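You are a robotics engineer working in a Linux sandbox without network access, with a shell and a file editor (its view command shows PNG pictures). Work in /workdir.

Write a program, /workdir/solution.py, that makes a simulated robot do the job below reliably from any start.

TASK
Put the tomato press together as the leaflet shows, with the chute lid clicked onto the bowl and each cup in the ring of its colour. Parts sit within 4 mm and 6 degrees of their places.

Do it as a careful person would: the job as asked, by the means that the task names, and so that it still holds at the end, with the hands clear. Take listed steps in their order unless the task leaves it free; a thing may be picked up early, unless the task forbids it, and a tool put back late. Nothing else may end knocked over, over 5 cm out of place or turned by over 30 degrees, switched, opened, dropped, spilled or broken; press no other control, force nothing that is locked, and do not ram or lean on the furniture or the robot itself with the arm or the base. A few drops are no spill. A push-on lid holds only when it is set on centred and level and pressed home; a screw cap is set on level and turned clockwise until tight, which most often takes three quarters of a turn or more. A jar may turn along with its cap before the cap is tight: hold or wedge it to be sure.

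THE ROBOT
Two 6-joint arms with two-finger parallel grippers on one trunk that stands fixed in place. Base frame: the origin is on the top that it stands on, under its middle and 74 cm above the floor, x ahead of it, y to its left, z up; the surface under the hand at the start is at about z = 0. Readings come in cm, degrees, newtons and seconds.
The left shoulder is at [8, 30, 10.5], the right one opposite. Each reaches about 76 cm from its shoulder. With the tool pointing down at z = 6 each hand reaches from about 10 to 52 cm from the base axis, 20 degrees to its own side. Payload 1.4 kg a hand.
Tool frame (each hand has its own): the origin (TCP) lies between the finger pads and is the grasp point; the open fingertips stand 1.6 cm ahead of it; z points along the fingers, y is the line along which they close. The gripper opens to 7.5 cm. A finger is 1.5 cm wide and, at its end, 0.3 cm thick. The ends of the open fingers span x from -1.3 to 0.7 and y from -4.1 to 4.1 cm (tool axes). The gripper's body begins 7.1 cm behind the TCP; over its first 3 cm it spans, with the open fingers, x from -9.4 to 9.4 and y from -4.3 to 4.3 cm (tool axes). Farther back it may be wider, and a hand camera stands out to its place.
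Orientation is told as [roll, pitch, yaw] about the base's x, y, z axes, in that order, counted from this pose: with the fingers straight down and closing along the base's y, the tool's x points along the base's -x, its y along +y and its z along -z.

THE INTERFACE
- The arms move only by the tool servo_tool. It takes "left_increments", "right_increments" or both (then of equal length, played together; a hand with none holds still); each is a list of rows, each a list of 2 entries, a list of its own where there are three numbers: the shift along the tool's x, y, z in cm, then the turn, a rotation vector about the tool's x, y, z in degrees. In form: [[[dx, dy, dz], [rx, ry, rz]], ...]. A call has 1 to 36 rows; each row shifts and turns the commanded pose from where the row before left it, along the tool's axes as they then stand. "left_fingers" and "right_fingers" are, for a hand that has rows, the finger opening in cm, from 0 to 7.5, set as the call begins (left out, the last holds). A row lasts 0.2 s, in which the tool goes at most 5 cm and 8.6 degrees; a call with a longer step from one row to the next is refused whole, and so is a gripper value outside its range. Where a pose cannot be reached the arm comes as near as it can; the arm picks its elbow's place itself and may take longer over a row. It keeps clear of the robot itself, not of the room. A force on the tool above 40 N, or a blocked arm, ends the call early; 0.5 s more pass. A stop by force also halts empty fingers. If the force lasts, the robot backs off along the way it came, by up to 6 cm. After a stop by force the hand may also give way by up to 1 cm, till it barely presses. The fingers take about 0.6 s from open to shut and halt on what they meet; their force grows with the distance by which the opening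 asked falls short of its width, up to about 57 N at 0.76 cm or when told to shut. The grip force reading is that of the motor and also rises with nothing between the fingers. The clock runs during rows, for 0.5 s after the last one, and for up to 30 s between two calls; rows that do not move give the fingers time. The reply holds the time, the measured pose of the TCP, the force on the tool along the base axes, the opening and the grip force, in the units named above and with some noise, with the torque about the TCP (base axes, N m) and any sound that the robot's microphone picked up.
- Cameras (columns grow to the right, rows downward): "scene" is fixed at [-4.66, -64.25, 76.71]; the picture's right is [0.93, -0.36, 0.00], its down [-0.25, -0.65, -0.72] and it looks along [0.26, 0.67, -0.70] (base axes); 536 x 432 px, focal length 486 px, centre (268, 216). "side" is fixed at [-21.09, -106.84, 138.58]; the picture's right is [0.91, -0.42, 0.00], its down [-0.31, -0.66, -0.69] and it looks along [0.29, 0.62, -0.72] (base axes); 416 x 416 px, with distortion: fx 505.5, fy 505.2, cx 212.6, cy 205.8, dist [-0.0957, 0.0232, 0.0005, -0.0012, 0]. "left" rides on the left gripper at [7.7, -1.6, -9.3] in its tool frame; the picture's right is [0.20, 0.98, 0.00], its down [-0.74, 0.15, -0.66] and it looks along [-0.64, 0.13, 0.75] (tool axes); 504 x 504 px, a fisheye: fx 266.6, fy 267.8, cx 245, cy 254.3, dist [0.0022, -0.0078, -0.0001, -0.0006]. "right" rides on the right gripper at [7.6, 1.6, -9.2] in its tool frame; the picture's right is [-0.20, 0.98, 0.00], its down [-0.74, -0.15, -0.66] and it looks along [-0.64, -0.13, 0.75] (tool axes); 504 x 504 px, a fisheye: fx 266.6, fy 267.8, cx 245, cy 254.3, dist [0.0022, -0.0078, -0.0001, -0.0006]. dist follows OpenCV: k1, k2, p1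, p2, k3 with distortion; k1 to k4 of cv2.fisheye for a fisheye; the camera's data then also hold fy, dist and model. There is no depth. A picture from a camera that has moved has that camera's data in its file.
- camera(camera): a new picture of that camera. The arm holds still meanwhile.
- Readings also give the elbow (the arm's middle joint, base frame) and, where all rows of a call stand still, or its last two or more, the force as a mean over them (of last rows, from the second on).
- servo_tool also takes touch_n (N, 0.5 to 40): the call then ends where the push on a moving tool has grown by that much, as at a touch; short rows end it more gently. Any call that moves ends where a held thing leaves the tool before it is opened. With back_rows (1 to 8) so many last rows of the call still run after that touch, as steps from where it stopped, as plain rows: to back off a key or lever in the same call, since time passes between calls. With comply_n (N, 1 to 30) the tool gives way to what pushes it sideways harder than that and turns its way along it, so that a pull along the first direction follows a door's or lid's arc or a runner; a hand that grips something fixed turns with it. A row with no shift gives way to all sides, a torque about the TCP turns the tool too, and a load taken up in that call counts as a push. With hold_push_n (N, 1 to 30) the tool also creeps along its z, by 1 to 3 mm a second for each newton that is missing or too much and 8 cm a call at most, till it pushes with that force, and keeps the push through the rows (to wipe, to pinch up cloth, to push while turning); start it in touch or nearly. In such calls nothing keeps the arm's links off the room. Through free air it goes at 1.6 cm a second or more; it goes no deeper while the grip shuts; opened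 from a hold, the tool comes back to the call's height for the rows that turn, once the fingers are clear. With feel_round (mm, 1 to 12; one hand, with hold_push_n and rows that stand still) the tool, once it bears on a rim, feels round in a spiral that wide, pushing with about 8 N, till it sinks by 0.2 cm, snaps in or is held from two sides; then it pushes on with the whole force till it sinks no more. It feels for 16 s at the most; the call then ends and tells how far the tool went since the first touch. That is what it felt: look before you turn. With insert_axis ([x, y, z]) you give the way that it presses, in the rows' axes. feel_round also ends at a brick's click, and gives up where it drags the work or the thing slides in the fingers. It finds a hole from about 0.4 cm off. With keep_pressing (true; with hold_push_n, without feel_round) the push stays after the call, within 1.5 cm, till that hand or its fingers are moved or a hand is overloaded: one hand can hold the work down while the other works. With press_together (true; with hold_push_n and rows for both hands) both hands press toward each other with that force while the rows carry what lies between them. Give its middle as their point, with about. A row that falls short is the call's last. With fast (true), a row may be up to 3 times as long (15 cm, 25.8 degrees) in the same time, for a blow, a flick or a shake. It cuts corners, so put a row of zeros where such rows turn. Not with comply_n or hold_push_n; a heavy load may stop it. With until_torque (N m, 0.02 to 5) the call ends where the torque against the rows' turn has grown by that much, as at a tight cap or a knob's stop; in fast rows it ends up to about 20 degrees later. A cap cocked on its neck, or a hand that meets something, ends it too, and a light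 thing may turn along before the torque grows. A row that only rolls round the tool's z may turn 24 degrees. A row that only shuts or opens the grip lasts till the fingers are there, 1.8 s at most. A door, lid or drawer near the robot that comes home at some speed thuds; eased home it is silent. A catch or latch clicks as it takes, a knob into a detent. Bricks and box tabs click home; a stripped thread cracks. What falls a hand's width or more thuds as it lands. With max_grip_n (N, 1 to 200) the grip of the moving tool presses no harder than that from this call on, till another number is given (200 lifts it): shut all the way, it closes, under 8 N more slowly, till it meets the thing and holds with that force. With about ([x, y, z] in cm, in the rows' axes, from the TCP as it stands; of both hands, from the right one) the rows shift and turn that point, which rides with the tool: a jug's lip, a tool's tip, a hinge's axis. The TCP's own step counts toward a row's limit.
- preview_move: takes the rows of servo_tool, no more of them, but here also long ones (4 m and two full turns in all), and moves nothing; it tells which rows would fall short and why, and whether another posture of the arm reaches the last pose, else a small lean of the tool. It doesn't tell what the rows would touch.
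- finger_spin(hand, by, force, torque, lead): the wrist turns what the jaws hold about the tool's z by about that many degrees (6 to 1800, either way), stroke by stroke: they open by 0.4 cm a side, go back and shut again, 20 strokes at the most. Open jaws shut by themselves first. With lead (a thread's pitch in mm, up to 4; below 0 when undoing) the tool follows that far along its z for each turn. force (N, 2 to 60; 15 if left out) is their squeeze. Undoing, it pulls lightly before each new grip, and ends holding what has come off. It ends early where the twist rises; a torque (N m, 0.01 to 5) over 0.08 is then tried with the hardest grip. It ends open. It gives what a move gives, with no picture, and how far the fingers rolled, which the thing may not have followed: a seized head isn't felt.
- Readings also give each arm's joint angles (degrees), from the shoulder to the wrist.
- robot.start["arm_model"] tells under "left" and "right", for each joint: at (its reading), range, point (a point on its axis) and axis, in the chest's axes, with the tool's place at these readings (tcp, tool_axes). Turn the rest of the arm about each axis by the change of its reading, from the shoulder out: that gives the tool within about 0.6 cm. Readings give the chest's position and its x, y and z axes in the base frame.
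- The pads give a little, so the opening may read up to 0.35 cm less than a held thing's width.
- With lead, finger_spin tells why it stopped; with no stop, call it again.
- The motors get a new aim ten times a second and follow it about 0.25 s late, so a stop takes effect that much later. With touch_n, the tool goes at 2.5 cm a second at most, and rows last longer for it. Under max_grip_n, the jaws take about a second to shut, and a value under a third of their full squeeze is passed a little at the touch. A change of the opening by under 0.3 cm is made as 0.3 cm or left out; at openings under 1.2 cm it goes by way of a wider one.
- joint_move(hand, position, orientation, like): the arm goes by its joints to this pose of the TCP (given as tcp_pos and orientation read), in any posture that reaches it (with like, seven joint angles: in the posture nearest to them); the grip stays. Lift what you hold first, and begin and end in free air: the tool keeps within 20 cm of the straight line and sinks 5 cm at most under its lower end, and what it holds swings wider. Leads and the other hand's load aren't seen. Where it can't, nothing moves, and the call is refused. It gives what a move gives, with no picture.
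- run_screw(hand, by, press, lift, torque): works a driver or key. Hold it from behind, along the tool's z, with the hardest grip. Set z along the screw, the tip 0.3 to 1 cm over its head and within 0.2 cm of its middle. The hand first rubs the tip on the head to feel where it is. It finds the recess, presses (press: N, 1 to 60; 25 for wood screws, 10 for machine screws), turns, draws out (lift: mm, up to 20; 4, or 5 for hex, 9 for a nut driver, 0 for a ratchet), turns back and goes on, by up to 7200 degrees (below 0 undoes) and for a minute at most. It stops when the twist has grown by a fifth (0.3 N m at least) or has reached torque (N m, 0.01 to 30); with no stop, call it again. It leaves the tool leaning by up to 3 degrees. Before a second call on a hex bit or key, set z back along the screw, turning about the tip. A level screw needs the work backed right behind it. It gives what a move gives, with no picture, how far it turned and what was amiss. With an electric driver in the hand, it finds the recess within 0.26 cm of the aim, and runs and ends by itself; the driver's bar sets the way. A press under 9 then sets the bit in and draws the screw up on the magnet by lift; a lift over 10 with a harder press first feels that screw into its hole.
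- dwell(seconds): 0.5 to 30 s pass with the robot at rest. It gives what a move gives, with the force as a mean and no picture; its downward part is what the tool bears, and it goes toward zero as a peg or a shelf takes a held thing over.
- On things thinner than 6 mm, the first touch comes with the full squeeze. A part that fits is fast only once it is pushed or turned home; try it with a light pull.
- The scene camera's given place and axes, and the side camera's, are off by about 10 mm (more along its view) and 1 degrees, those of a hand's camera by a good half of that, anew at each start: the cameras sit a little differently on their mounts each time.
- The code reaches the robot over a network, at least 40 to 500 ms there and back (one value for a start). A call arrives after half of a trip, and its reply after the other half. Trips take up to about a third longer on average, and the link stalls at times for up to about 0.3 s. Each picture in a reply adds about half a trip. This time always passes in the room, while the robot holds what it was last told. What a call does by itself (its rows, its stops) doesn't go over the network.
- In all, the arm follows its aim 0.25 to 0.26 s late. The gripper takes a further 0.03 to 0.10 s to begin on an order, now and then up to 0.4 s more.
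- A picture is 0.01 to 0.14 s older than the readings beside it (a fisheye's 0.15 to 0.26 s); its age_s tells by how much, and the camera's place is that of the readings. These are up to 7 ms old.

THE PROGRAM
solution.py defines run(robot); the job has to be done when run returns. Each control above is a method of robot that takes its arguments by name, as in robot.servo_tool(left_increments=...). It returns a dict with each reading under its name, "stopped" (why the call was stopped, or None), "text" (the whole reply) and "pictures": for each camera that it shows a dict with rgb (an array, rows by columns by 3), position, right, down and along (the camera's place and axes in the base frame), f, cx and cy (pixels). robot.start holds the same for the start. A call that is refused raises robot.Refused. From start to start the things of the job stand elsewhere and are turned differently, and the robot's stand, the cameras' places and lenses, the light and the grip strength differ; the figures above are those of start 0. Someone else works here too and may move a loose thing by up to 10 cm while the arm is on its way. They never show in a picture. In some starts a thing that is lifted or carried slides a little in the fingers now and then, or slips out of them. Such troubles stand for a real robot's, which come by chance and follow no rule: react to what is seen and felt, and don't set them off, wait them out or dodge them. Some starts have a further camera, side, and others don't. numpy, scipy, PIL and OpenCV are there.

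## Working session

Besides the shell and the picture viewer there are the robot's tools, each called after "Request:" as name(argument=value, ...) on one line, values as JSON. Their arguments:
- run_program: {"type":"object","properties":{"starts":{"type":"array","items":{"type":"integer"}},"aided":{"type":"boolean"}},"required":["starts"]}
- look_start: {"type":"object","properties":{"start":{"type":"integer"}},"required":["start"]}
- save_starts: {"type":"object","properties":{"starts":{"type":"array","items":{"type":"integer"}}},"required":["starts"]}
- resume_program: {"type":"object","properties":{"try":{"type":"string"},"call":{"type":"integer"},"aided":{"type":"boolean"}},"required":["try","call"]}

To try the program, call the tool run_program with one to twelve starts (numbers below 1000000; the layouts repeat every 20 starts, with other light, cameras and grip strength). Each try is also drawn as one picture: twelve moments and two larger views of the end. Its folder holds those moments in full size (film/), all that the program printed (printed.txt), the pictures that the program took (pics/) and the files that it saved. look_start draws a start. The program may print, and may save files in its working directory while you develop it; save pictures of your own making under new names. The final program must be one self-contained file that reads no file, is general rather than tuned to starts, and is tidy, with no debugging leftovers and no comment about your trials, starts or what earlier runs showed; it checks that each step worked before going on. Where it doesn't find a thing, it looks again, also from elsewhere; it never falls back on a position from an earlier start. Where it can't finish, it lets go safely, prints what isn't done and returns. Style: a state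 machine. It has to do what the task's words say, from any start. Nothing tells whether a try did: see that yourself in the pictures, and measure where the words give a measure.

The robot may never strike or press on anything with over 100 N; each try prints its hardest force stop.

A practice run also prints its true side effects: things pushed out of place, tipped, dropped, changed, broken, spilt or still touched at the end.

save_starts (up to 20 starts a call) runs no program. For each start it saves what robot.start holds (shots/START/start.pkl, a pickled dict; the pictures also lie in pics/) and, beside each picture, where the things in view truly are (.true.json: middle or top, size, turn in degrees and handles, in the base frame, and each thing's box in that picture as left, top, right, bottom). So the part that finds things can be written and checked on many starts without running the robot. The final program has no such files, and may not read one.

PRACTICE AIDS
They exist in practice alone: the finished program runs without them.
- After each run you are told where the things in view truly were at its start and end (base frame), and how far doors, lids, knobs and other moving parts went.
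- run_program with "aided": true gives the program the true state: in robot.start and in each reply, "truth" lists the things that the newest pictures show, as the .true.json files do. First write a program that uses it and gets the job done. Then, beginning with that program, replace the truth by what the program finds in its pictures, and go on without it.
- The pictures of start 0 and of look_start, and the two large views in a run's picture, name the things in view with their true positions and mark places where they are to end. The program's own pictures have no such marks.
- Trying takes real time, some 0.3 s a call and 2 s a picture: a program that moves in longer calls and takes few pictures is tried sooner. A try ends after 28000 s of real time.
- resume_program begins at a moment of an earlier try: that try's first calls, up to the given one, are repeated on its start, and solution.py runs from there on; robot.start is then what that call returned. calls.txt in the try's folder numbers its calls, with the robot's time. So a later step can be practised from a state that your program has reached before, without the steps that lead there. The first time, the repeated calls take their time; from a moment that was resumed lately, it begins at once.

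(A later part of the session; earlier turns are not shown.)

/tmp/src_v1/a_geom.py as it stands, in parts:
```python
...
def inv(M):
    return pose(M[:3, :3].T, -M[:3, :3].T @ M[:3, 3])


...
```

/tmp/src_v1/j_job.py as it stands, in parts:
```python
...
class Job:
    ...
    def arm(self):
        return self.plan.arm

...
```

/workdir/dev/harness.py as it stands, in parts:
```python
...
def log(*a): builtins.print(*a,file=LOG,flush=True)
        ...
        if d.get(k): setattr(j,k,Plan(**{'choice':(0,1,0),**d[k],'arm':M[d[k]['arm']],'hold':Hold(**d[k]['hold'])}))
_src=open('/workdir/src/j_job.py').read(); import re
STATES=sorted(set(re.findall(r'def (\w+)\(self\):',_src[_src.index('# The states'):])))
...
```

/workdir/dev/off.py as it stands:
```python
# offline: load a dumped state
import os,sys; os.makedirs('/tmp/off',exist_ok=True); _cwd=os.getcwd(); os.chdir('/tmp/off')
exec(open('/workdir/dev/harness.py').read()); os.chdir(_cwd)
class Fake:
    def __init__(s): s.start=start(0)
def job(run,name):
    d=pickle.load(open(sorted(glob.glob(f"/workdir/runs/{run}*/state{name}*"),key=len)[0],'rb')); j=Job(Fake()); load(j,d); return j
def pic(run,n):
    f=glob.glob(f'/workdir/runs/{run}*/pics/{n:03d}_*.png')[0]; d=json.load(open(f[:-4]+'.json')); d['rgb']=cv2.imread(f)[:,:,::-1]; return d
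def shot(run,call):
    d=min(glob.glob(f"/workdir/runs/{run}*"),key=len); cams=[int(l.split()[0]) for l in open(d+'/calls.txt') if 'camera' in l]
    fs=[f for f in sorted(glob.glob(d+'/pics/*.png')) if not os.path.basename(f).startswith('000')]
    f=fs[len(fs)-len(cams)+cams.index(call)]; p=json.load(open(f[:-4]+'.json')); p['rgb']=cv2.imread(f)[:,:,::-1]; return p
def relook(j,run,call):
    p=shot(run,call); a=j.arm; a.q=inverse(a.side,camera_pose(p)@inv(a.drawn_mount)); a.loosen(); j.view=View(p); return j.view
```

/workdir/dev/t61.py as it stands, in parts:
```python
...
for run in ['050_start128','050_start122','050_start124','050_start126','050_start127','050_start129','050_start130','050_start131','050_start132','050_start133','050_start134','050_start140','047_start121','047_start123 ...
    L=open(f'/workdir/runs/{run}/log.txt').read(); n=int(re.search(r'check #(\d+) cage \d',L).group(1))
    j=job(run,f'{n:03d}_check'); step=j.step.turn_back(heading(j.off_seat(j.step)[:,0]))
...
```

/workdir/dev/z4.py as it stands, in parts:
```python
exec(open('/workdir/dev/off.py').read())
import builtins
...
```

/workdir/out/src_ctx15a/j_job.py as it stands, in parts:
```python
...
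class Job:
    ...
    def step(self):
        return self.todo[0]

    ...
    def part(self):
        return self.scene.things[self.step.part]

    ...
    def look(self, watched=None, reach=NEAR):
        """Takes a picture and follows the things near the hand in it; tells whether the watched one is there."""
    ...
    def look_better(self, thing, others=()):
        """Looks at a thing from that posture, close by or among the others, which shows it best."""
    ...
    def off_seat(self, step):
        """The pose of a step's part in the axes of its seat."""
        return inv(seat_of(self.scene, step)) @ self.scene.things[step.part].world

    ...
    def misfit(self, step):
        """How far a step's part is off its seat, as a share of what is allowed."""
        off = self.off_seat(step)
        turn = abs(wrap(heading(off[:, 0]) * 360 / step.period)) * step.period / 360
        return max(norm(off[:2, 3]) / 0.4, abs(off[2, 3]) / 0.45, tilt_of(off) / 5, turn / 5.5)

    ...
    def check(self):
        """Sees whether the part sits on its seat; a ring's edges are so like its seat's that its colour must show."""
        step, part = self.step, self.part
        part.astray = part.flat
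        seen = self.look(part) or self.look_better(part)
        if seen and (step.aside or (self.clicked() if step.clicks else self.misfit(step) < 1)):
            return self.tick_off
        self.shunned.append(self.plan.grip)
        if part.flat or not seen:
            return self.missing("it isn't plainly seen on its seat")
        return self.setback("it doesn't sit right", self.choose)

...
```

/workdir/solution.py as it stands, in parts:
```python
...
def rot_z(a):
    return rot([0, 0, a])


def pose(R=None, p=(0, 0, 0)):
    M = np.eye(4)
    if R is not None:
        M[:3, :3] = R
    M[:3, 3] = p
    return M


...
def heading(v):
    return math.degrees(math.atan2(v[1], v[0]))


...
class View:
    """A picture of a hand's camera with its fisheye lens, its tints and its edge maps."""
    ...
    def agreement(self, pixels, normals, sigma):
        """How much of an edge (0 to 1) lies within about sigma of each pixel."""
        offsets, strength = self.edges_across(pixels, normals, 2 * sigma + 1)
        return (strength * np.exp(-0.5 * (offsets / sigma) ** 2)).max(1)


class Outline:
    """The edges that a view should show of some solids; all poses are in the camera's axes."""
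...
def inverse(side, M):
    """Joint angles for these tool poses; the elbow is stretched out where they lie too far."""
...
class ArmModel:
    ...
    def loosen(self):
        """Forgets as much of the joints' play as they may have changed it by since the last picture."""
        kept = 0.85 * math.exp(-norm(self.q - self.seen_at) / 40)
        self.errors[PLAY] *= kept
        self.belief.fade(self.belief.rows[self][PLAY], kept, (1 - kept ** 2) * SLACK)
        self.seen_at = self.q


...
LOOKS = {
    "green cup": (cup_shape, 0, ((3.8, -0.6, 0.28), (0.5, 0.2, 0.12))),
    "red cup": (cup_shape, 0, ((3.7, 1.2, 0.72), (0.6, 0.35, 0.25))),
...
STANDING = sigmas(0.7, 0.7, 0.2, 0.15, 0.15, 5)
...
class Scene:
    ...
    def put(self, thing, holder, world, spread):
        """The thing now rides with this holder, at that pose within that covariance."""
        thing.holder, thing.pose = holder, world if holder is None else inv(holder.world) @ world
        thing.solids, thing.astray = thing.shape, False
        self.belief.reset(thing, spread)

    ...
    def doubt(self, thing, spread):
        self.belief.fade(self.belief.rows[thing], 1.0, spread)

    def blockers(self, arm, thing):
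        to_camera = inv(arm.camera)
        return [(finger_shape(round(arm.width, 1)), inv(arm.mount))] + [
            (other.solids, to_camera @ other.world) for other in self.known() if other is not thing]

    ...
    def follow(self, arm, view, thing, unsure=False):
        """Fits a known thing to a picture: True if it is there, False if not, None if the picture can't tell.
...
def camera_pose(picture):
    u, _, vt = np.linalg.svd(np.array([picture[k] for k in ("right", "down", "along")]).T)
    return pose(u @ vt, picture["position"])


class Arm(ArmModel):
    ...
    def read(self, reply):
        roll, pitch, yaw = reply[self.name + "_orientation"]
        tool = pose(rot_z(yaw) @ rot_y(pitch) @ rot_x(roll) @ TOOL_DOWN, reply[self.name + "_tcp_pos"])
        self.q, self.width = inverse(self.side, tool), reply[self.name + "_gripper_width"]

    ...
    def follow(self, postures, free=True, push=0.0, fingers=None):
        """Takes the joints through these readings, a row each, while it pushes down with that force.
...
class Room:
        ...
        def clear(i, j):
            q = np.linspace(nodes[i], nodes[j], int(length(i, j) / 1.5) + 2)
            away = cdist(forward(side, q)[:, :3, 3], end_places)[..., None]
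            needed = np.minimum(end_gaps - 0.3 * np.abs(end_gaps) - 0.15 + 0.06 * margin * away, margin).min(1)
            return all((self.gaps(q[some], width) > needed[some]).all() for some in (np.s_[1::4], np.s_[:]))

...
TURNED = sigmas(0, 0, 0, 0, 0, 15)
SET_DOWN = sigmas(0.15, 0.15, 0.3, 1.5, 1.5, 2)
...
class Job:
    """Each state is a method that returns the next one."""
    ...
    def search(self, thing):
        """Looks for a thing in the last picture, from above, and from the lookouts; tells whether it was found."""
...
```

Request:
run_program(starts=[176,200,202,204,207,209,210,211,214,218])

```text
start 176: the program ran to its end; ended at 567 s after 228 calls; force stops 0; side effects: none; picture: runs/058_start176/film.png
truly, at the start (base frame, cm): tomato press base middle [38.2, -26.2, 7.5], turned -86.0 degrees; green skin cup middle [35.3, -46.2, 3.9], turned 172.0 degrees; red sauce cup middle [12.5, -56.9, 3.5], turned 176.0 degrees; press bowl middle [43.1, 13.3, 3.6], turned -131.0 degrees; shaft seal middle [35.1, -8.8, 1.0], turned 90.0 degrees; wiper cage middle [44.4, -4.6, 3.6], turned -86.0 degrees; sieve basket middle [27.6, 11.5, 4.2], turned -86.0 degrees; press auger middle [33.2, -69.3, 4.1], turned -10.0 degrees; feed funnel middle [45.0, -66.0, 2.2], turned 86.0 degrees; tomato pusher middle [27.9, -8.7, 4.4], turned 48.0 degrees; chute lid middle [47.5, -48.7, 4.7], turned -85.0 degrees; green drying tray middle [36.9, 3.3, 0.6], turned -86.0 degrees; white drying tray middle [41.4, -56.7, 0.6], turned -85.0 degrees
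truly, at the end (base frame, cm): tomato press base middle [38.2, -26.2, 7.5], turned -86.0 degrees; green skin cup middle [31.4, -20.9, 4.0], turned -156.0 degrees; red sauce cup middle [32.3, -32.3, 4.0], turned -88.0 degrees; press bowl middle [40.8, -26.1, 13.1], turned -87.0 degrees; shaft seal middle [41.2, -25.9, 11.1], turned 128.0 degrees; wiper cage middle [41.2, -26.0, 13.7], turned -146.0 degrees; sieve basket middle [41.3, -26.0, 14.3], turned -134.0 degrees; press auger middle [41.2, -25.9, 15.6], turned 34.0 degrees; feed funnel middle [41.2, -26.0, 24.5], turned 125.0 degrees; tomato pusher middle [41.2, -26.0, 23.7], turned 69.0 degrees; chute lid middle [41.3, -26.0, 19.7], turned -59.0 degrees; white drying tray middle [41.4, -56.7, 0.6], turned -85.0 degrees; green drying tray middle [36.9, 3.3, 0.6], turned -86.0 degrees; press leaflet middle [65.2, -25.9, 13.3], turned -90.0 degrees
The press is put together.

start 200: the program ran to its end; ended at 625 s after 250 calls; force stops 0; side effects: none; picture: runs/058_start200/film.png
truly, at the start (base frame, cm): tomato press base middle [33.2, 8.8, 7.5], turned -86.0 degrees; green skin cup middle [21.4, -11.8, 3.9], turned 87.0 degrees; red sauce cup middle [24.9, -22.2, 3.9], turned -86.0 degrees; press bowl middle [37.2, 46.3, 3.5], turned -86.0 degrees; shaft seal middle [23.4, 28.2, 1.0], turned -86.0 degrees; wiper cage middle [38.1, 30.5, 3.6], turned 17.0 degrees; sieve basket middle [19.8, 45.9, 4.2], turned -115.0 degrees; press auger middle [22.9, -34.3, 4.1], turned -12.0 degrees; feed funnel middle [40.6, -29.0, 2.2], turned -86.0 degrees; tomato pusher middle [20.9, 35.2, 4.4], turned 107.0 degrees; chute lid middle [36.8, -15.9, 4.7], turned 91.0 degrees; white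 drying tray middle [33.3, -21.7, 0.6], turned -86.0 degrees; green drying tray middle [31.5, 38.7, 0.6], turned -86.0 degrees; press leaflet middle [60.4, 10.5, 13.3], turned -86.0 degrees
truly, at the end (base frame, cm): tomato press base middle [33.2, 8.8, 7.5], turned -86.0 degrees; green skin cup middle [26.5, 14.3, 4.0], turned 113.0 degrees; red sauce cup middle [27.2, 2.7, 4.0], turned -106.0 degrees; press bowl middle [35.8, 9.0, 13.1], turned -87.0 degrees; shaft seal middle [36.2, 9.1, 11.1], turned -5.0 degrees; wiper cage middle [36.3, 8.9, 13.7], turned -26.0 degrees; sieve basket middle [36.3, 9.0, 14.3], turned 104.0 degrees; press auger middle [36.2, 9.0, 15.6], turned 94.0 degrees; feed funnel middle [36.3, 9.1, 24.5], turned -77.0 degrees; tomato pusher middle [36.3, 9.1, 23.7], turned -10.0 degrees; chute lid middle [36.2, 9.0, 19.7], turned 105.0 degrees; green drying tray middle [31.5, 38.7, 0.6], turned -86.0 degrees; white drying tray middle [33.3, -21.7, 0.6], turned -86.0 degrees; press leaflet middle [60.4, 10.5, 13.3], turned -86.0 degrees
bowl: it slid in the fingers
The press is put together.

start 202: the program ran to its end; ended at 533 s after 234 calls; force stops 0; side effects: none; picture: runs/058_start202/film.png
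truly, at the start (base frame, cm): tomato press base middle [33.2, -1.2, 7.5], turned -86.0 degrees; green skin cup middle [27.8, -20.4, 3.9], turned 24.0 degrees; red sauce cup middle [25.0, -31.8, 3.9], turned -92.0 degrees; press bowl middle [37.6, 35.9, 3.5], turned -86.0 degrees; shaft seal middle [28.7, 18.8, 1.0], turned 92.0 degrees; wiper cage middle [39.4, 20.4, 3.6], turned -86.0 degrees; sieve basket middle [21.1, 39.3, 4.2], turned -156.0 degrees; press auger middle [27.6, -42.5, 4.1], turned 72.0 degrees; feed funnel middle [42.5, -44.1, 2.2], turned 13.0 degrees; tomato pusher middle [19.9, 18.9, 4.4], turned -151.0 degrees; chute lid middle [40.6, -25.0, 4.7], turned -92.0 degrees; white drying tray middle [33.5, -32.1, 0.6], turned -92.0 degrees; green drying tray middle [31.9, 28.3, 0.6], turned -86.0 degrees; press leaflet middle [60.1, -0.1, 13.3], turned -90.0 degrees
truly, at the end (base frame, cm): tomato press base middle [33.2, -1.2, 7.5], turned -86.0 degrees; green skin cup middle [26.6, 4.2, 4.0], turned 77.0 degrees; red sauce cup middle [27.2, -7.3, 4.0], turned -103.0 degrees; press bowl middle [35.7, -1.1, 13.1], turned -85.0 degrees; shaft seal middle [36.2, -1.1, 11.1], turned 34.0 degrees; wiper cage middle [36.2, -1.1, 13.7], turned -85.0 degrees; sieve basket middle [36.2, -1.1, 14.3], turned 56.0 degrees; press auger middle [36.2, -1.0, 15.6], turned -146.0 degrees; feed funnel middle [36.1, -1.1, 24.5], turned 111.0 degrees; tomato pusher middle [36.2, -1.0, 23.7], turned 180.0 degrees; chute lid middle [36.2, -1.1, 19.7], turned -64.0 degrees; green drying tray middle [31.9, 28.3, 0.6], turned -86.0 degrees; white drying tray middle [33.5, -32.1, 0.6], turned -92.0 degrees
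The press is put together.

start 204: the program ran to its end; ended at 616 s after 245 calls; force stops 0; side effects: none; picture: runs/058_start204/film.png
truly, at the start (base frame, cm): tomato press base middle [32.6, 9.0, 7.5], turned -88.0 degrees; green skin cup middle [23.5, -14.1, 3.9], turned 12.0 degrees; red sauce cup middle [26.9, -25.3, 3.9], turned -86.0 degrees; press bowl middle [37.6, 45.8, 3.5], turned -86.0 degrees; shaft seal middle [30.1, 35.5, 1.0], turned 173.0 degrees; wiper cage middle [39.4, 30.3, 3.6], turned -86.0 degrees; sieve basket middle [20.4, 46.6, 4.2], turned 71.0 degrees; press auger middle [30.7, -34.9, 4.1], turned -86.0 degrees; feed funnel middle [45.4, -33.3, 2.2], turned 41.0 degrees; tomato pusher middle [20.2, 26.4, 4.4], turned 22.0 degrees; chute lid middle [41.7, -16.9, 4.7], turned -86.0 degrees; white drying tray middle [35.4, -24.7, 0.6], turned -86.0 degrees; green drying tray middle [31.9, 38.2, 0.6], turned -86.0 degrees; press leaflet middle [60.4, 10.5, 13.3], turned -86.0 degrees
truly, at the end (base frame, cm): tomato press base middle [32.6, 9.0, 7.5], turned -88.0 degrees; green skin cup middle [26.1, 14.5, 4.0], turned 39.0 degrees; red sauce cup middle [26.3, 3.1, 4.0], turned -97.0 degrees; press bowl middle [35.3, 9.0, 13.1], turned -89.0 degrees; shaft seal middle [35.6, 9.0, 11.1], turned 153.0 degrees; wiper cage middle [35.7, 9.0, 13.7], turned -89.0 degrees; sieve basket middle [35.5, 9.1, 14.3], turned -72.0 degrees; press auger middle [35.6, 9.1, 15.6], turned -88.0 degrees; feed funnel middle [35.7, 9.1, 24.5], turned 144.0 degrees; tomato pusher middle [35.7, 9.0, 23.7], turned 5.0 degrees; chute lid middle [35.7, 9.0, 19.7], turned -69.0 degrees; white drying tray middle [35.4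, -24.7, 0.6], turned -86.0 degrees; green drying tray middle [31.9, 38.2, 0.6], turned -86.0 degrees
The press is put together.

start 207: the program ran to its end; ended at 549 s after 238 calls; force stops 0; side effects: none; picture: runs/058_start207/film.png
truly, at the start (base frame, cm): tomato press base middle [33.2, 8.8, 7.5], turned -86.0 degrees; green skin cup middle [25.9, -10.5, 3.9], turned 139.0 degrees; red sauce cup middle [25.7, -22.3, 3.9], turned -85.0 degrees; press bowl middle [37.6, 45.9, 3.5], turned -86.0 degrees; shaft seal middle [29.7, 34.4, 1.0], turned -93.0 degrees; wiper cage middle [39.4, 30.4, 3.6], turned -86.0 degrees; sieve basket middle [20.3, 49.3, 4.2], turned -2.0 degrees; press auger middle [23.3, -31.8, 4.1], turned -171.0 degrees; feed funnel middle [41.7, -28.7, 2.2], turned -85.0 degrees; tomato pusher middle [21.9, 37.6, 4.4], turned -37.0 degrees; chute lid middle [40.4, -13.6, 4.7], turned -85.0 degrees; white drying tray middle [34.2, -21.6, 0.6], turned -85.0 degrees; green drying tray middle [31.9, 38.3, 0.6], turned -86.0 degrees; press leaflet middle [60.4, 10.5, 13.3], turned -86.0 degrees
truly, at the end (base frame, cm): tomato press base middle [33.2, 8.8, 7.5], turned -86.0 degrees; green skin cup middle [26.6, 14.1, 4.0], turned 159.0 degrees; red sauce cup middle [27.3, 2.7, 4.0], turned -70.0 degrees; press bowl middle [35.8, 9.0, 13.1], turned -87.0 degrees; shaft seal middle [36.2, 9.1, 11.1], turned -122.0 degrees; wiper cage middle [36.2, 9.1, 13.7], turned -87.0 degrees; sieve basket middle [36.3, 9.1, 14.3], turned -139.0 degrees; press auger middle [36.2, 8.9, 15.6], turned -147.0 degrees; feed funnel middle [36.2, 9.1, 24.5], turned -80.0 degrees; tomato pusher middle [36.3, 9.1, 23.7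], turned -28.0 degrees; chute lid middle [36.2, 9.1, 19.7], turned -78.0 degrees; green drying tray middle [31.9, 38.3, 0.6], turned -86.0 degrees; white drying tray middle [34.2, -21.6, 0.6], turned -85.0 degrees; press leaflet middle [60.4, 10.5, 13.3], turned -86.0 degrees
red cup: it isn't where it was
The press is put together.

start 209: the program ran to its end; ended at 569 s after 230 calls; force stops 0; side effects: none; picture: runs/058_start209/film.png
truly, at the start (base frame, cm): tomato press base middle [33.2, 8.8, 7.5], turned -86.0 degrees; green skin cup middle [27.5, -10.7, 3.9], turned 22.0 degrees; red sauce cup middle [25.9, -20.6, 3.9], turned -90.0 degrees; press bowl middle [36.2, 46.1, 3.5], turned -85.0 degrees; shaft seal middle [25.7, 27.3, 1.0], turned 31.0 degrees; wiper cage middle [38.4, 30.6, 3.6], turned -85.0 degrees; sieve basket middle [20.9, 48.5, 4.2], turned -16.0 degrees; press auger middle [23.4, -31.9, 4.1], turned -58.0 degrees; feed funnel middle [36.2, -30.3, 2.2], turned 87.0 degrees; tomato pusher middle [22.0, 36.0, 4.4], turned -85.0 degrees; chute lid middle [41.2, -13.2, 4.7], turned -90.0 degrees; white drying tray middle [34.4, -20.6, 0.6], turned -90.0 degrees; green drying tray middle [30.7, 38.4, 0.6], turned -85.0 degrees; press leaflet middle [60.4, 10.5, 13.3], turned -86.0 degrees
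truly, at the end (base frame, cm): tomato press base middle [33.2, 8.8, 7.5], turned -86.0 degrees; green skin cup middle [26.5, 14.2, 4.0], turned 27.0 degrees; red sauce cup middle [27.3, 2.6, 4.0], turned -101.0 degrees; press bowl middle [35.7, 9.0, 13.1], turned -87.0 degrees; shaft seal middle [36.2, 9.0, 11.1], turned 86.0 degrees; wiper cage middle [36.3, 9.0, 13.7], turned -86.0 degrees; sieve basket middle [36.2, 9.0, 14.3], turned -125.0 degrees; press auger middle [36.2, 9.0, 15.6], turned -25.0 degrees; feed funnel middle [36.2, 9.1, 24.5], turned 108.0 degrees; tomato pusher middle [36.1, 9.2, 23.7], turned 149.0 degrees; chute lid middle [36.2, 9.0, 19.7], turned -85.0 degrees; green drying tray middle [30.7, 38.4, 0.6], turned -85.0 degrees; white drying tray middle [34.4, -20.6, 0.6], turned -90.0 degrees; press leaflet middle [60.4, 10.5, 13.3], turned -86.0 degrees
sieve: it isn't where it was
The press is put together.

start 210: the program ran to its end; ended at 552 s after 228 calls; force stops 0; side effects: none; picture: runs/058_start210/film.png
truly, at the start (base frame, cm): tomato press base middle [38.2, -26.2, 7.5], turned -86.0 degrees; green skin cup middle [35.7, -43.9, 3.9], turned 93.0 degrees; red sauce cup middle [13.1, -59.6, 3.5], turned -35.0 degrees; press bowl middle [40.0, 11.8, 3.5], turned -84.0 degrees; shaft seal middle [30.2, -7.7, 1.0], turned 89.0 degrees; wiper cage middle [42.1, -5.1, 3.6], turned 30.0 degrees; sieve basket middle [25.0, 11.8, 4.2], turned -84.0 degrees; press auger middle [33.9, -59.1, 4.1], turned 136.0 degrees; feed funnel middle [52.3, -62.9, 2.2], turned 31.0 degrees; tomato pusher middle [23.7, -0.1, 4.4], turned -40.0 degrees; chute lid middle [46.9, -47.8, 4.7], turned -86.0 degrees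; white drying tray middle [40.6, -55.6, 0.6], turned -86.0 degrees; green drying tray middle [34.6, 4.0, 0.6], turned -84.0 degrees
truly, at the end (base frame, cm): tomato press base middle [38.2, -26.2, 7.5], turned -86.0 degrees; green skin cup middle [31.5, -20.9, 4.0], turned 129.0 degrees; red sauce cup middle [32.1, -32.3, 4.0], turned 54.0 degrees; press bowl middle [40.8, -26.0, 13.1], turned -86.0 degrees; shaft seal middle [41.2, -26.0, 11.1], turned 34.0 degrees; wiper cage middle [41.4, -25.9, 13.7], turned 34.0 degrees; sieve basket middle [41.3, -26.1, 14.3], turned -125.0 degrees; press auger middle [41.2, -26.1, 15.6], turned -146.0 degrees; feed funnel middle [41.2, -25.9, 24.5], turned 58.0 degrees; tomato pusher middle [41.2, -25.9, 23.7], turned -130.0 degrees; chute lid middle [41.2, -26.0, 19.7], turned -62.0 degrees; white drying tray middle [40.6, -55.6, 0.6], turned -86.0 degrees; green drying tray middle [34.6, 4.0, 0.6], turned -84.0 degrees
The press is put together.

start 211: the program ran to its end; ended at 573 s after 223 calls; force stops 0; side effects: none; picture: runs/058_start211/film.png
truly, at the start (base frame, cm): tomato press base middle [31.8, 8.9, 7.5], turned -88.0 degrees; green skin cup middle [24.1, -12.7, 3.9], turned -88.0 degrees; red sauce cup middle [24.5, -22.7, 3.9], turned -88.0 degrees; press bowl middle [37.3, 46.1, 3.5], turned -88.0 degrees; shaft seal middle [27.8, 28.1, 1.0], turned -178.0 degrees; wiper cage middle [38.7, 30.5, 3.6], turned -88.0 degrees; sieve basket middle [22.3, 47.2, 4.2], turned -88.0 degrees; press auger middle [28.4, -34.7, 4.1], turned 31.0 degrees; feed funnel middle [43.5, -33.2, 2.2], turned -50.0 degrees; tomato pusher middle [20.3, 36.7, 4.4], turned 81.0 degrees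; chute lid middle [39.5, -14.7, 4.7], turned -88.0 degrees; white drying tray middle [33.0, -22.3, 0.6], turned -88.0 degrees; green drying tray middle [31.4, 38.7, 0.6], turned -88.0 degrees; press leaflet middle [60.6, 4.1, 13.3], turned -86.0 degrees
truly, at the end (base frame, cm): tomato press base middle [31.8, 8.9, 7.5], turned -88.0 degrees; green skin cup middle [25.0, 14.5, 4.0], turned -80.0 degrees; red sauce cup middle [25.7, 3.0, 4.0], turned -114.0 degrees; press bowl middle [34.3, 9.1, 13.1], turned -88.0 degrees; shaft seal middle [34.7, 9.1, 11.1], turned -135.0 degrees; wiper cage middle [34.7, 9.1, 13.7], turned -88.0 degrees; sieve basket middle [34.6, 9.0, 14.3], turned 134.0 degrees; press auger middle [34.8, 9.0, 15.6], turned 32.0 degrees; feed funnel middle [34.7, 9.2, 24.5], turned -57.0 degrees; tomato pusher middle [34.7, 9.2, 23.7], turned -44.0 degrees; chute lid middle [34.7, 9.1, 19.7], turned -70.0 degrees; green drying tray middle [31.4, 38.7, 0.6], turned -88.0 degrees; white drying tray middle [33.0, -22.3, 0.6], turned -88.0 degrees
The press is put together.

start 214: the program ran to its end; ended at 602 s after 241 calls; force stops 0; side effects: none; picture: runs/058_start214/film.png
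truly, at the start (base frame, cm): tomato press base middle [33.9, -21.2, 7.5], turned -87.0 degrees; green skin cup middle [24.7, -45.6, 3.9], turned -76.0 degrees; red sauce cup middle [30.1, -64.8, 3.9], turned -64.0 degrees; press bowl middle [38.1, 16.4, 3.5], turned -89.0 degrees; shaft seal middle [28.6, 0.2, 1.0], turned 30.0 degrees; wiper cage middle [39.2, 0.8, 3.6], turned -89.0 degrees; sieve basket middle [23.1, 17.8, 4.2], turned -89.0 degrees; press auger middle [7.4, -59.5, 3.7], turned 38.0 degrees; feed funnel middle [41.9, -57.5, 2.2], turned -83.0 degrees; tomato pusher middle [19.8, 7.6, 4.4], turned 166.0 degrees; chute lid middle [40.1, -44.5, 4.7], turned -76.0 degrees; white drying tray middle [35.3, -53.3, 0.6], turned -76.0 degrees; green drying tray middle [32.1, 9.1, 0.6], turned -89.0 degrees
truly, at the end (base frame, cm): tomato press base middle [33.9, -21.2, 7.5], turned -87.0 degrees; green skin cup middle [27.2, -15.8, 4.0], turned -1.0 degrees; red sauce cup middle [27.8, -27.3, 4.0], turned 42.0 degrees; press bowl middle [36.4, -21.1, 13.1], turned -88.0 degrees; shaft seal middle [36.8, -21.1, 11.1], turned 52.0 degrees; wiper cage middle [36.7, -21.1, 13.7], turned -87.0 degrees; sieve basket middle [36.8, -21.2, 14.3], turned -165.0 degrees; press auger middle [36.9, -21.1, 15.6], turned 156.0 degrees; feed funnel middle [36.7, -21.0, 24.5], turned -23.0 degrees; tomato pusher middle [36.7, -21.1, 23.7], turned 103.0 degrees; chute lid middle [36.8, -21.1, 19.7], turned -32.0 degrees; white drying tray middle [35.3, -53.3, 0.6], turned -76.0 degrees; green drying tray middle [32.1, 9.1, 0.6], turned -89.0 degrees; press leaflet middle [59.4, -20.3, 13.3], turned -91.0 degrees
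seal: it isn't in the fingers
The press is put together.

start 218: the program ran to its end; ended at 534 s after 232 calls; force stops 0; side effects: none; picture: runs/058_start218/film.png
truly, at the start (base frame, cm): tomato press base middle [33.3, 18.6, 7.5], turned -87.0 degrees; green skin cup middle [26.9, -1.4, 3.9], turned -104.0 degrees; red sauce cup middle [27.0, -13.2, 3.9], turned -85.0 degrees; press bowl middle [35.3, 55.8, 3.5], turned -8.0 degrees; shaft seal middle [22.2, 38.0, 1.0], turned -88.0 degrees; wiper cage middle [32.8, 39.8, 3.6], turned 101.0 degrees; sieve basket middle [21.6, 56.8, 4.2], turned -88.0 degrees; press auger middle [8.7, -9.0, 3.7], turned -107.0 degrees; feed funnel middle [40.9, -23.1, 2.2], turned -162.0 degrees; tomato pusher middle [21.9, 46.4, 4.4], turned -88.0 degrees; chute lid middle [41.6, -4.4, 4.7], turned -85.0 degrees; green drying tray middle [30.7, 48.3, 0.6], turned -88.0 degrees; white drying tray middle [35.5, -12.4, 0.6], turned -85.0 degrees
truly, at the end (base frame, cm): tomato press base middle [33.3, 18.6, 7.5], turned -87.0 degrees; green skin cup middle [26.4, 24.1, 4.0], turned -95.0 degrees; red sauce cup middle [27.2, 12.5, 4.0], turned -94.0 degrees; press bowl middle [35.7, 18.8, 13.1], turned -87.0 degrees; shaft seal middle [36.2, 18.8, 11.1], turned -28.0 degrees; wiper cage middle [36.2, 18.7, 13.7], turned 93.0 degrees; sieve basket middle [36.2, 18.7, 14.3], turned 159.0 degrees; press auger middle [36.3, 18.7, 15.6], turned -27.0 degrees; feed funnel middle [36.2, 18.9, 24.5], turned -139.0 degrees; tomato pusher middle [36.1, 18.9, 23.7], turned 141.0 degrees; chute lid middle [36.2, 18.8, 19.7], turned -57.0 degrees; green drying tray middle [30.7, 48.3, 0.6], turned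 -88.0 degrees; white drying tray middle [35.5, -12.4, 0.6], turned -85.0 degrees; press leaflet middle [58.6, 30.6, 13.3], turned -87.0 degrees
auger: it slid in the fingers
The press is put together.
```

```bash
cd /workdir && cmp solution.py out/cand17.py && cp -r src out/src_ctx15b && python - <<'E'
import cv2,numpy as np
ns=('134','136','139','144','147','149','155','158','168','171','176','179')
ims=[]
for n in ns:
    im=cv2.imread(f'/workdir/runs/057_start208/pics/{n}_left.png'); im=(255*(im/255.)**.75).astype(np.uint8)[:400]; cv2.putText(im,n,(5,25),0,.8,(0,255,255),2); ims.append(im)
cv2.imwrite('/workdir/out/m208.png',np.vstack([np.hstack(ims[i:i+4]) for i in (0,4,8)]))
E
sed -n 108,156p runs/057_start208/calls.txt | awk '{printf "%s:%s:%s ",$1,$2,substr($4,1,3)}'
```

```text
108:280.6:ser 109:280.9:cam 110:285.8:ser 111:286.1:cam 112:288.6:ser 113:290.4:ser 114:291.6:ser 115:293.6:ser 116:294.0:cam 117:302.5:ser 118:302.8:cam 119:305.2:ser 120:305.5:cam 121:307.7:ser 122:309.9:ser 123:313.0:ser 124:314.6:ser 125:316.9:ser 126:317.2:cam 127:326.0:ser 128:326.3:cam 129:330.6:ser 130:330.9:cam 131:333.3:ser 132:335.4:ser 133:336.6:ser 134:339.2:ser 135:339.6:cam 136:347.7:ser 137:348.0:cam 138:350.6:ser 139:353.4:ser 140:353.7:cam 141:356.3:ser 142:358.0:ser 143:359.6:ser 144:362.4:ser 145:362.7:cam 146:370.3:ser 147:370.6:cam 148:374.8:ser 149:375.1:cam 150:377.2:ser 151:379.4:ser 152:380.6:ser 153:382.6:ser 154:383.0:cam 155:390.9:ser 156:391.2:cam 
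```

View /workdir/out/m208.png

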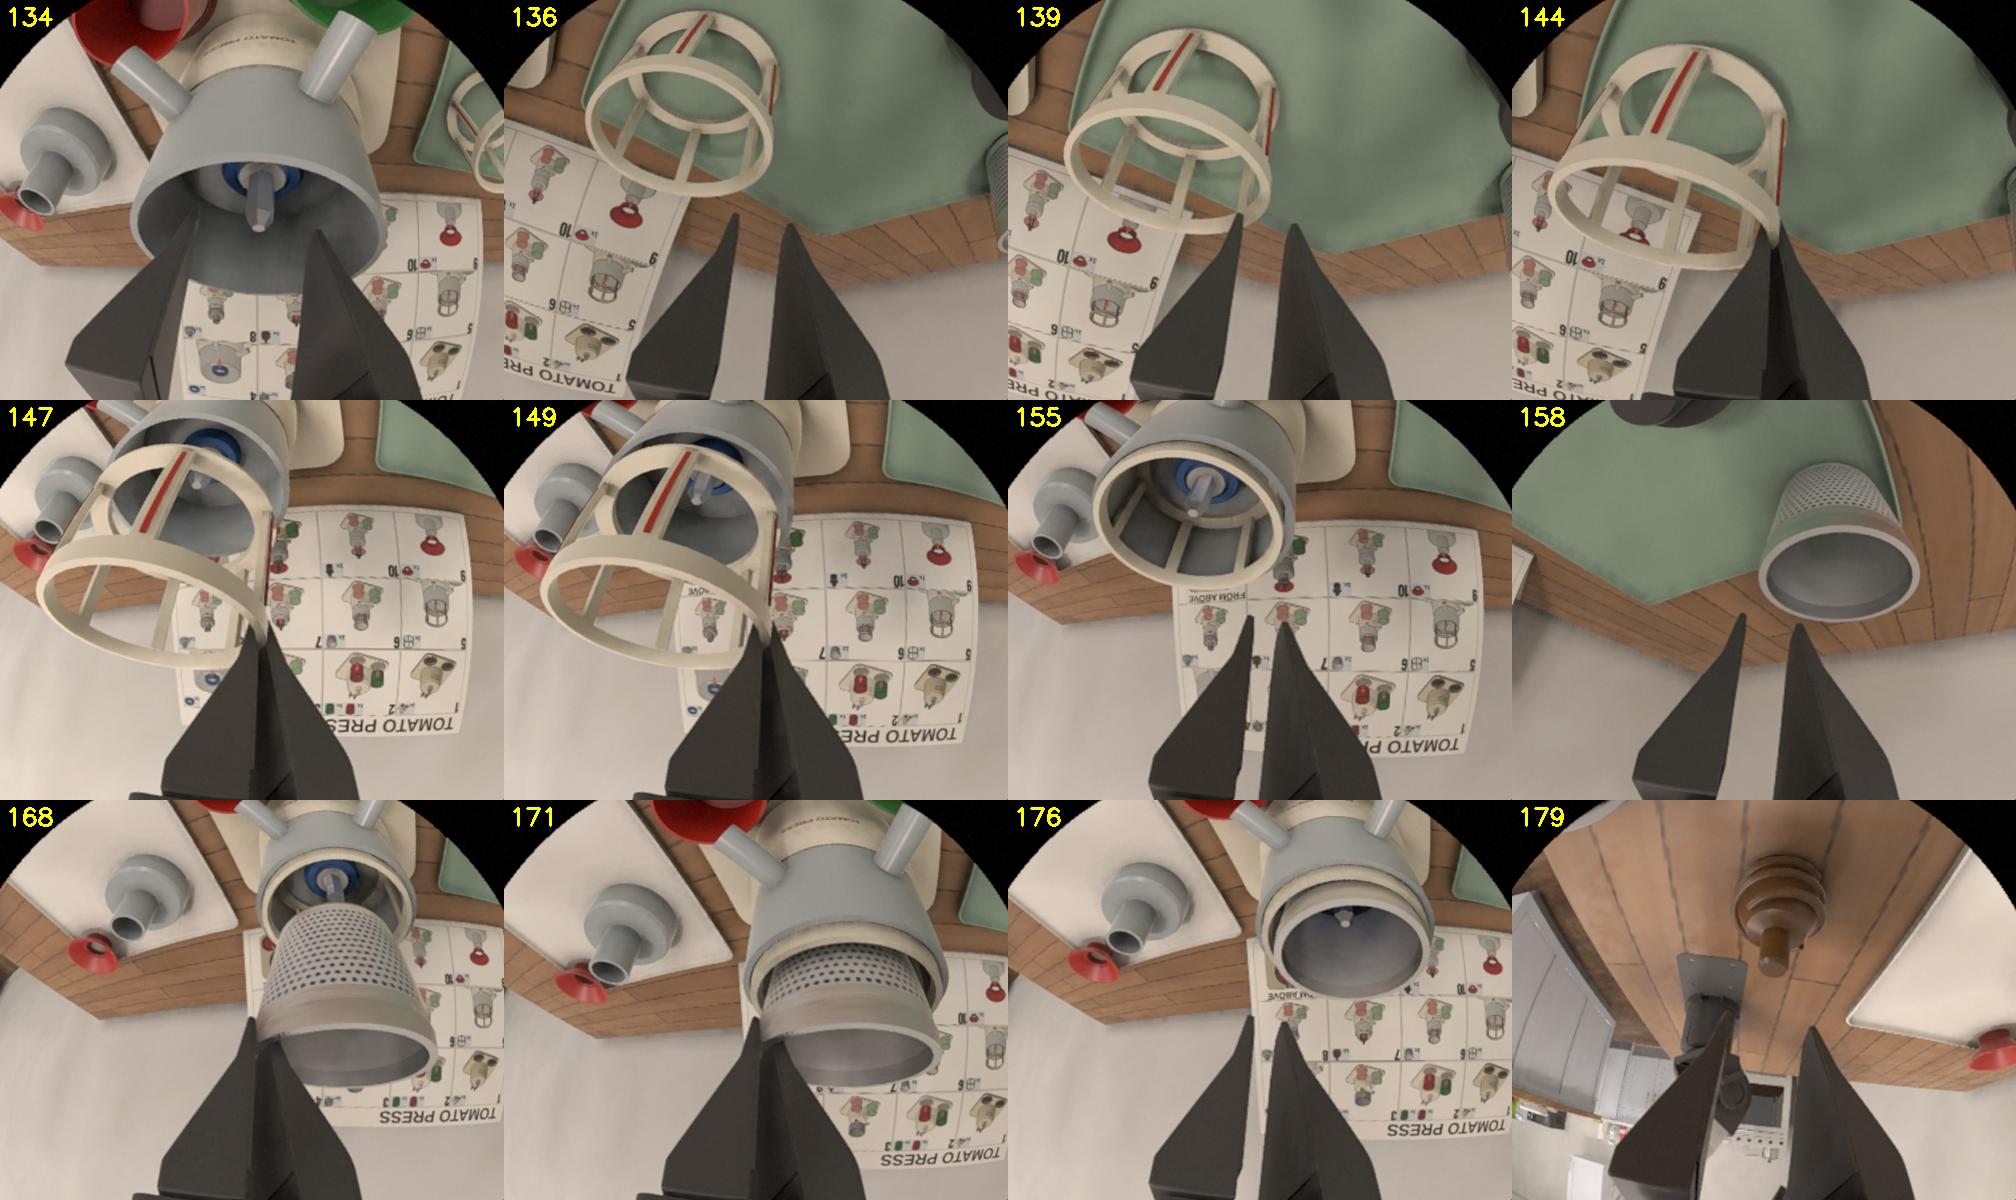

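```bash
cd /workdir && export OMP_NUM_THREADS=1 OPENBLAS_NUM_THREADS=1 && grep -n "^check.* cage" runs/055_start188/log.txt; cat > dev/z5.py <<'E'
exec(open('/workdir/dev/off.py').read())
import builtins,re
P=builtins.print
n=re.search(r'check #(\d+) cage',open('/workdir/runs/055_start188/log.txt').read()).group(1)
j0=job('055_start188',f'{int(n):03d}_check')
for run,num in (('057_start208',155),):
    j=Job(Fake()); T=j.scene.things
    for nm in ('base','bowl','seal','cage','red cup','green cup','lid'):
        j.scene.put(T[nm],None if nm in('base','lid') else T['base'],j0.scene.things[nm].world,STANDING*.1 if nm in('base','lid') else SET_DOWN*.3)
    p=pic(run,num); a=j.arms['left']; a.q=inverse(a.side,camera_pose(p)@inv(a.drawn_mount)); a.loosen(); v=View(p); a.width=1.2
    for _ in range(3):
        for nm in ('lid','base','bowl','cage'): j.scene.follow(a,v,T[nm],unsure=True)
    P([(t.name,round(f.score,2),round(f.count)) for t,ok,f,g,b in FITS[-4:]]); FITS.clear()
    cage=T['cage']; rel=lambda: round((heading((inv(T['bowl'].world)@cage.world)[:,0])+30)%60-30,1)
    P('tight',rel(),'bowl on base',round(heading((inv(T['base'].world)@T['bowl'].world)[:,0]),1))
    M=inv(a.camera)@cage.world; bl=j.scene.blockers(a,cage)+[(cage.body,M)]
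    out=[]
    for t in range(-30,30,2):
        o=Outline(v,cage.features,M@pose(rot_z(t)),bl); out.append((t,round(float((v.agreement(o.pixels,o.normals,1.5)-.35)@o.weight),1)))
    P(out)
    j.scene.doubt(cage,TURNED); j.scene.follow(a,v,cage,unsure=True); P('doubted',rel(),[(t.name,round(f.score,2)) for t,ok,f,g,b in FITS])
E
timeout 100 python dev/z5.py; grep -n "def put" -A22 solution.py; grep -A4 "^check.* cage" runs/05[35]_start*/log.txt | grep "off seat\|look" | cut -c6-150 | sed 's/log.txt//' | head -50
```

```text
203:check #124 cage 976s
[('lid', np.float64(0.75), 101), ('base', np.float64(0.73), 104), ('bowl', np.float64(0.76), 150), ('cage', np.float64(0.66), 421)]
tight -1.1 bowl on base -1.1
[(-30, -12.0), (-28, -9.4), (-26, -8.4), (-24, -1.7), (-22, 3.0), (-20, 13.2), (-18, -1.4), (-16, -3.8), (-14, 5.1), (-12, 13.6), (-10, 40.8), (-8, 14.3), (-6, 5.9), (-4, 1.6), (-2, 1.9), (0, 13.0), (2, 10.3), (4, 4.0), (6, -2.2), (8, -9.4), (10, -14.3), (12, -10.4), (14, -10.9), (16, -12.0), (18, -12.7), (20, -14.2), (22, -12.4), (24, -13.3), (26, -18.4), (28, -16.2)]
doubted -11.1 [('cage', np.float64(0.74))]
1117:    def put(self, thing, holder, world, spread):
1118-        """The thing now rides with this holder, at that pose within that covariance."""
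1119-        thing.holder, thing.pose = holder, world if holder is None else inv(holder.world) @ world
1120-        thing.solids, thing.astray = thing.shape, False
1121-        self.belief.reset(thing, spread)
1122-
1123-    def loose(self, thing):
1124-        """Whether it stands free on the table or in a ring, so that someone may move it."""
1125-        return thing.name not in TRAYS and (thing.holder is None or thing.holder is self.base and thing.pose[2, 3] < 2)
1126-
1127-    def carries(self, arm):
1128-        return any(thing.holder is arm for thing in self.known())
1129-
1130-    def astray(self):
1131-        return [thing for thing in self.things.values() if thing.astray and self.loose(thing)]
1132-
1133-    def doubt(self, thing, spread):
1134-        self.belief.fade(self.belief.rows[thing], 1.0, spread)
1135-
1136-    def blockers(self, arm, thing):
1137-        to_camera = inv(arm.camera)
1138-        return [(finger_shape(round(arm.width, 1)), inv(arm.mount))] + [
1139-            (other.solids, to_camera @ other.world) for other in self.known() if other is not thing]
--
1703:def put_costs(room, step, hold, grips, least=LEAST_ROOM):
1704-    """For tool poses in the seat's axes: what it costs to set the part down so, and from what height it drops.
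1705-
1706-    One that is held out is best held aslant, which leaves the other hand an easy way to it."""
1707-    heights = np.r_[DROPS, np.linspace(DROPS[-1], hover_height(room.scene, step), 4)[1:]]
1708-    lifts = np.array([shift(0, 0, h) for h in heights])
1709-    strain = room.strain(lifts @ seat_of(room.scene, step) @ grips[:, None], hold.width + 0.6, least)
1710-    costs = np.maximum.accumulate(strain[:, ::-1], axis=1)[:, ::-1][:, :len(DROPS)] + 2.5 * DROPS
1711-    return costs.min(1) + 4 * step.offered * grips[:, 1, 1] ** 6, DROPS[costs.argmin(1)]
1712-
1713-
1714-def best_plan(room, later_room, step, shunned, near):
1715-    """The grip with which this arm can best take the part where it stands, and set it on its seat.
1716-
1717-    The fingers may meet nothing else as they shut. Grips like the shunned ones cost more, and so do those far from
1718-    the tool's pose near."""
1719-    part, best = room.scene.things[step.part], None
1720-    fits = (TURNS - TURNS[:, None]) % step.period == 0
1721-    for hold in step.holds:
1722-        for tilt, side in itertools.product(hold.tilts, (-1, 1) if hold.lip[0] else (1,)):
1723-            grips, aways = (np.array(v) for v in zip(*(hold.grip(turn, side, tilt) for turn in TURNS)))
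1724-            backs = np.array([[shift(*away * d) for d in (0, hold.depth, hold.depth + STAND_OFF)] for away in aways])
1725-            tools = hold.stance(part) @ backs @ grips[:, None]
053_start141/-  look30#123 l True cage 0.78/379 d0.15 a0.4; base 0.69/105 d0.28 a0.3; bowl 0.78/145 d0.04 a0.1; seal 0.64/33 d0.03 a0.2
053_start141/-     off seat 0.05 0.05 0.04 tilt 0.0 yaw -119.7
053_start142/-  look30#114 l True cage 0.73/343 d0.21 a0.2; red cup 0.39/20 d0.04 a0.1 MISS; base 0.73/120 d0.27 a0.3; bowl 0.74/167 d0.08
053_start142/-     off seat 0.03 0.05 0.03 tilt 0.3 yaw -120.2
053_start143/-  look37#142 l True cage 0.73/374 d0.16 a0.1; red cup 0.45/19 d0.06 a0.1 MISS; base 0.69/114 d0.08 a0.1; bowl 0.74/166 d0.06
053_start143/-     off seat 0.00 -0.11 0.04 tilt 0.3 yaw -120.2
053_start144/-  look30#126 l True cage 0.76/343 d0.24 a0.2; red cup 0.39/16 d0.07 a0.0 MISS; base 0.69/119 d0.22 a0.1; bowl 0.75/168 d0.19
053_start144/-     off seat 0.10 -0.06 0.05 tilt 0.3 yaw -121.0
053_start145/-  look36#148 l True cage 0.79/394 d0.10 a0.1; red cup 0.63/31 d0.09 a0.1; base 0.80/136 d0.14 a0.2; bowl 0.79/178 d0.08 a0.3
053_start145/-     off seat 0.10 0.07 0.02 tilt 0.3 yaw -179.9
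053_start146/-  look30#123 l True cage 0.78/353 d0.14 a0.3; base 0.77/107 d0.30 a0.3; bowl 0.79/161 d0.06 a0.2; seal 0.62/28 d0.03 a0.5
053_start146/-     off seat 0.07 0.11 0.05 tilt 0.3 yaw -179.8
053_start147/-  look30#126 l True cage 0.71/350 d0.22 a0.2; base 0.70/111 d0.19 a0.2; bowl 0.69/161 d0.07 a0.3; seal 0.65/34 d0.02 a0.1
053_start147/-     off seat -0.01 -0.02 0.01 tilt 0.3 yaw -119.9
053_start148/-  look30#132 l True cage 0.82/334 d0.16 a0.5; red cup 0.43/18 d0.19 a0.1 MISS; base 0.79/118 d0.30 a0.4; bowl 0.80/164 d0.02
053_start148/-     off seat -0.01 0.08 0.05 tilt 0.2 yaw -119.9
053_start149/-  look30#117 l True cage 0.77/393 d0.09 a0.2; base 0.75/99 d0.12 a0.1; bowl 0.79/145 d0.02 a0.1; seal 0.67/44 d0.05 a0.2
053_start149/-     off seat -0.04 0.02 0.01 tilt 0.1 yaw -119.8
053_start150/-  look30#115 r True cage 0.77/352 d0.16 a0.3; base 0.78/108 d0.20 a0.1; bowl 0.78/163 d0.06 a0.1; seal 0.65/27 d0.03 a0.1
053_start150/-     off seat 0.07 0.09 0.02 tilt 0.2 yaw 179.8
053_start151/-  look30#114 l True cage 0.68/321 d0.20 a0.2; base 0.67/109 d0.29 a0.3; bowl 0.76/164 d0.10 a0.2; seal 0.61/28 d0.02 a0.1
053_start151/-     off seat 0.10 0.07 0.01 tilt 0.6 yaw -120.1
053_start152/-  look31#125 l True cage 0.78/371 d0.06 a0.1; red cup 0.60/32 d0.09 a0.1; base 0.76/131 d0.04 a0.2; bowl 0.75/166 d0.04 a0.2
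053_start152/-     off seat 0.05 0.02 0.01 tilt 0.2 yaw -120.3
055_start185/-  look36#146 l True cage 0.81/371 d0.07 a0.4; green cup 0.67/21 d0.09 a0.1; red cup 0.67/33 d0.12 a0.1; base 0.82/132 d0.12 
055_start185/-     off seat 0.07 0.07 0.07 tilt 0.1 yaw 179.7
055_start186/-  look30#126 l True cage 0.80/352 d0.23 a0.3; base 0.72/103 d0.23 a0.3; bowl 0.77/145 d0.10 a0.3; seal 0.65/35 d0.04 a0.2
055_start186/-     off seat -0.07 0.08 0.05 tilt 0.3 yaw -119.2
055_start187/-  look30#115 l True cage 0.76/339 d0.09 a0.3; base 0.70/109 d0.14 a0.2; bowl 0.77/164 d0.06 a0.2; seal 0.65/30 d0.02 a0.1
055_start187/-     off seat 0.02 0.02 0.07 tilt 0.5 yaw -120.6
055_start188/-  look30#125 l True cage 0.73/307 d0.22 a0.2; green cup 0.52/15 d0.04 a0.0; red cup 0.58/33 d0.16 a0.1; base 0.73/110 d0.03 
055_start188/-     off seat 0.00 -0.12 0.01 tilt 0.3 yaw 119.2
055_start189/-  look30#114 l True cage 0.76/350 d0.19 a0.2; red cup 0.50/25 d0.12 a0.1; base 0.70/125 d0.16 a0.2; bowl 0.74/176 d0.03 a0.1
055_start189/-     off seat -0.01 -0.01 0.03 tilt 0.2 yaw -119.6
055_start190/-  look30#123 r True cage 0.75/331 d0.21 a0.0; base 0.78/109 d0.12 a0.1; bowl 0.73/172 d0.03 a0.3; seal 0.66/26 d0.02 a0.1
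055_start190/-     off seat -0.02 -0.12 0.04 tilt 0.2 yaw -119.7
055_start191/-  look30#120 l True cage 0.74/378 d0.23 a0.5; base 0.72/94 d0.35 a0.3; bowl 0.81/129 d0.05 a0.2; seal 0.76/47 d0.04 a0.1
055_start191/-     off seat 0.06 0.06 -0.01 tilt 0.2 yaw -119.6
055_start192/-  look31#124 l True cage 0.81/364 d0.09 a0.1; red cup 0.67/39 d0.08 a0.0; base 0.78/135 d0.07 a0.1; bowl 0.80/169 d0.10 a0.2
055_start192/-     off seat -0.03 0.05 0.01 tilt 0.2 yaw -119.7
055_start193/-  look30#118 l True cage 0.77/347 d0.21 a0.3; base 0.70/114 d0.21 a0.2; bowl 0.76/168 d0.06 a0.2; seal 0.63/31 d0.05 a0.3
055_start193/-     off seat -0.04 0.01 0.03 tilt 0.1 yaw -59.9
055_start194/-  look30#116 r True cage 0.74/344 d0.19 a0.4; base 0.72/110 d0.30 a0.2; bowl 0.75/166 d0.04 a0.1; seal 0.58/30 d0.02 a0.3
055_start194/-     off seat -0.01 0.04 0.02 tilt 0.2 yaw 179.8
055_start195/-  look44#168 l True cage 0.74/376 d0.01 a0.1; base 0.70/115 d0.12 a0.1; bowl 0.71/166 d0.05 a0.2; seal 0.62/30 d0.02 a0.1
055_start195/-     off seat 0.09 0.03 0.06 tilt 0.3 yaw -120.6
055_start196/-  look30#122 r True cage 0.75/367 d0.12 a0.5; base 0.74/110 d0.16 a0.2; bowl 0.74/161 d0.07 a0.1; seal 0.68/29 d0.02 a0.3
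055_start196/-     off seat 0.02 0.04 0.01 tilt 0.2 yaw 179.8
```

```bash
cd /workdir && export OMP_NUM_THREADS=1 OPENBLAS_NUM_THREADS=1 && python - <<'E'
p='src/j_job.py'
s=open(p).read()
a='''        part.astray = part.flat
        seen = self.look(part) or self.look_better(part)
'''
b='''        part.astray = part.flat
        if step.brinks or step.in_place:
            self.scene.doubt(part, TURNED)
        seen = self.look(part) or self.look_better(part)
'''
assert s.count(a)==1; open(p,'w').write(s.replace(a,b))
E
cat > dev/z6.py <<'E'
exec(open('/workdir/dev/off.py').read())
import builtins,re
P=builtins.print
for d in sorted(glob.glob(f'/workdir/runs/{sys.argv[1]}_start*')):
    run=os.path.basename(d)
    for n in re.findall(r'check #(\d+) cage',open(d+'/log.txt').read()):
        n=int(n); j=job(run,f'{n:03d}_check'); v=relook(j,run,n+1); j.arm.look=lambda: v
        j.look_better=lambda *a: 'BETTER'
        cage=j.part; step=j.step; r=j.check()
        P(run,r.__name__,'yaw',round((heading(j.off_seat(step)[:,0])+30)%60-30,1),'misfit',round(j.misfit(step),2),flush=True)
E
timeout 200 python dev/z6.py 053 > /tmp/a.txt 2>&1 & timeout 200 python dev/z6.py 055 > /tmp/b.txt 2>&1; wait; cat /tmp/a.txt /tmp/b.txt
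```

```text
Traceback (most recent call last):
  File "/workdir/dev/z6.py", line 9, in <module>
    cage=j.part; step=j.step; r=j.check()
                                ~~~~~~~^^
  File "<string>", line 91, in g
_pickle.PicklingError: Can't pickle <function <lambda> at 0x7fab96f977e0>: attribute lookup <lambda> on __main__ failed
Traceback (most recent call last):
  File "/workdir/dev/z6.py", line 9, in <module>
    cage=j.part; step=j.step; r=j.check()
                                ~~~~~~~^^
  File "<string>", line 91, in g
_pickle.PicklingError: Can't pickle <function <lambda> at 0x7fa8256937e0>: attribute lookup <lambda> on __main__ failed
```

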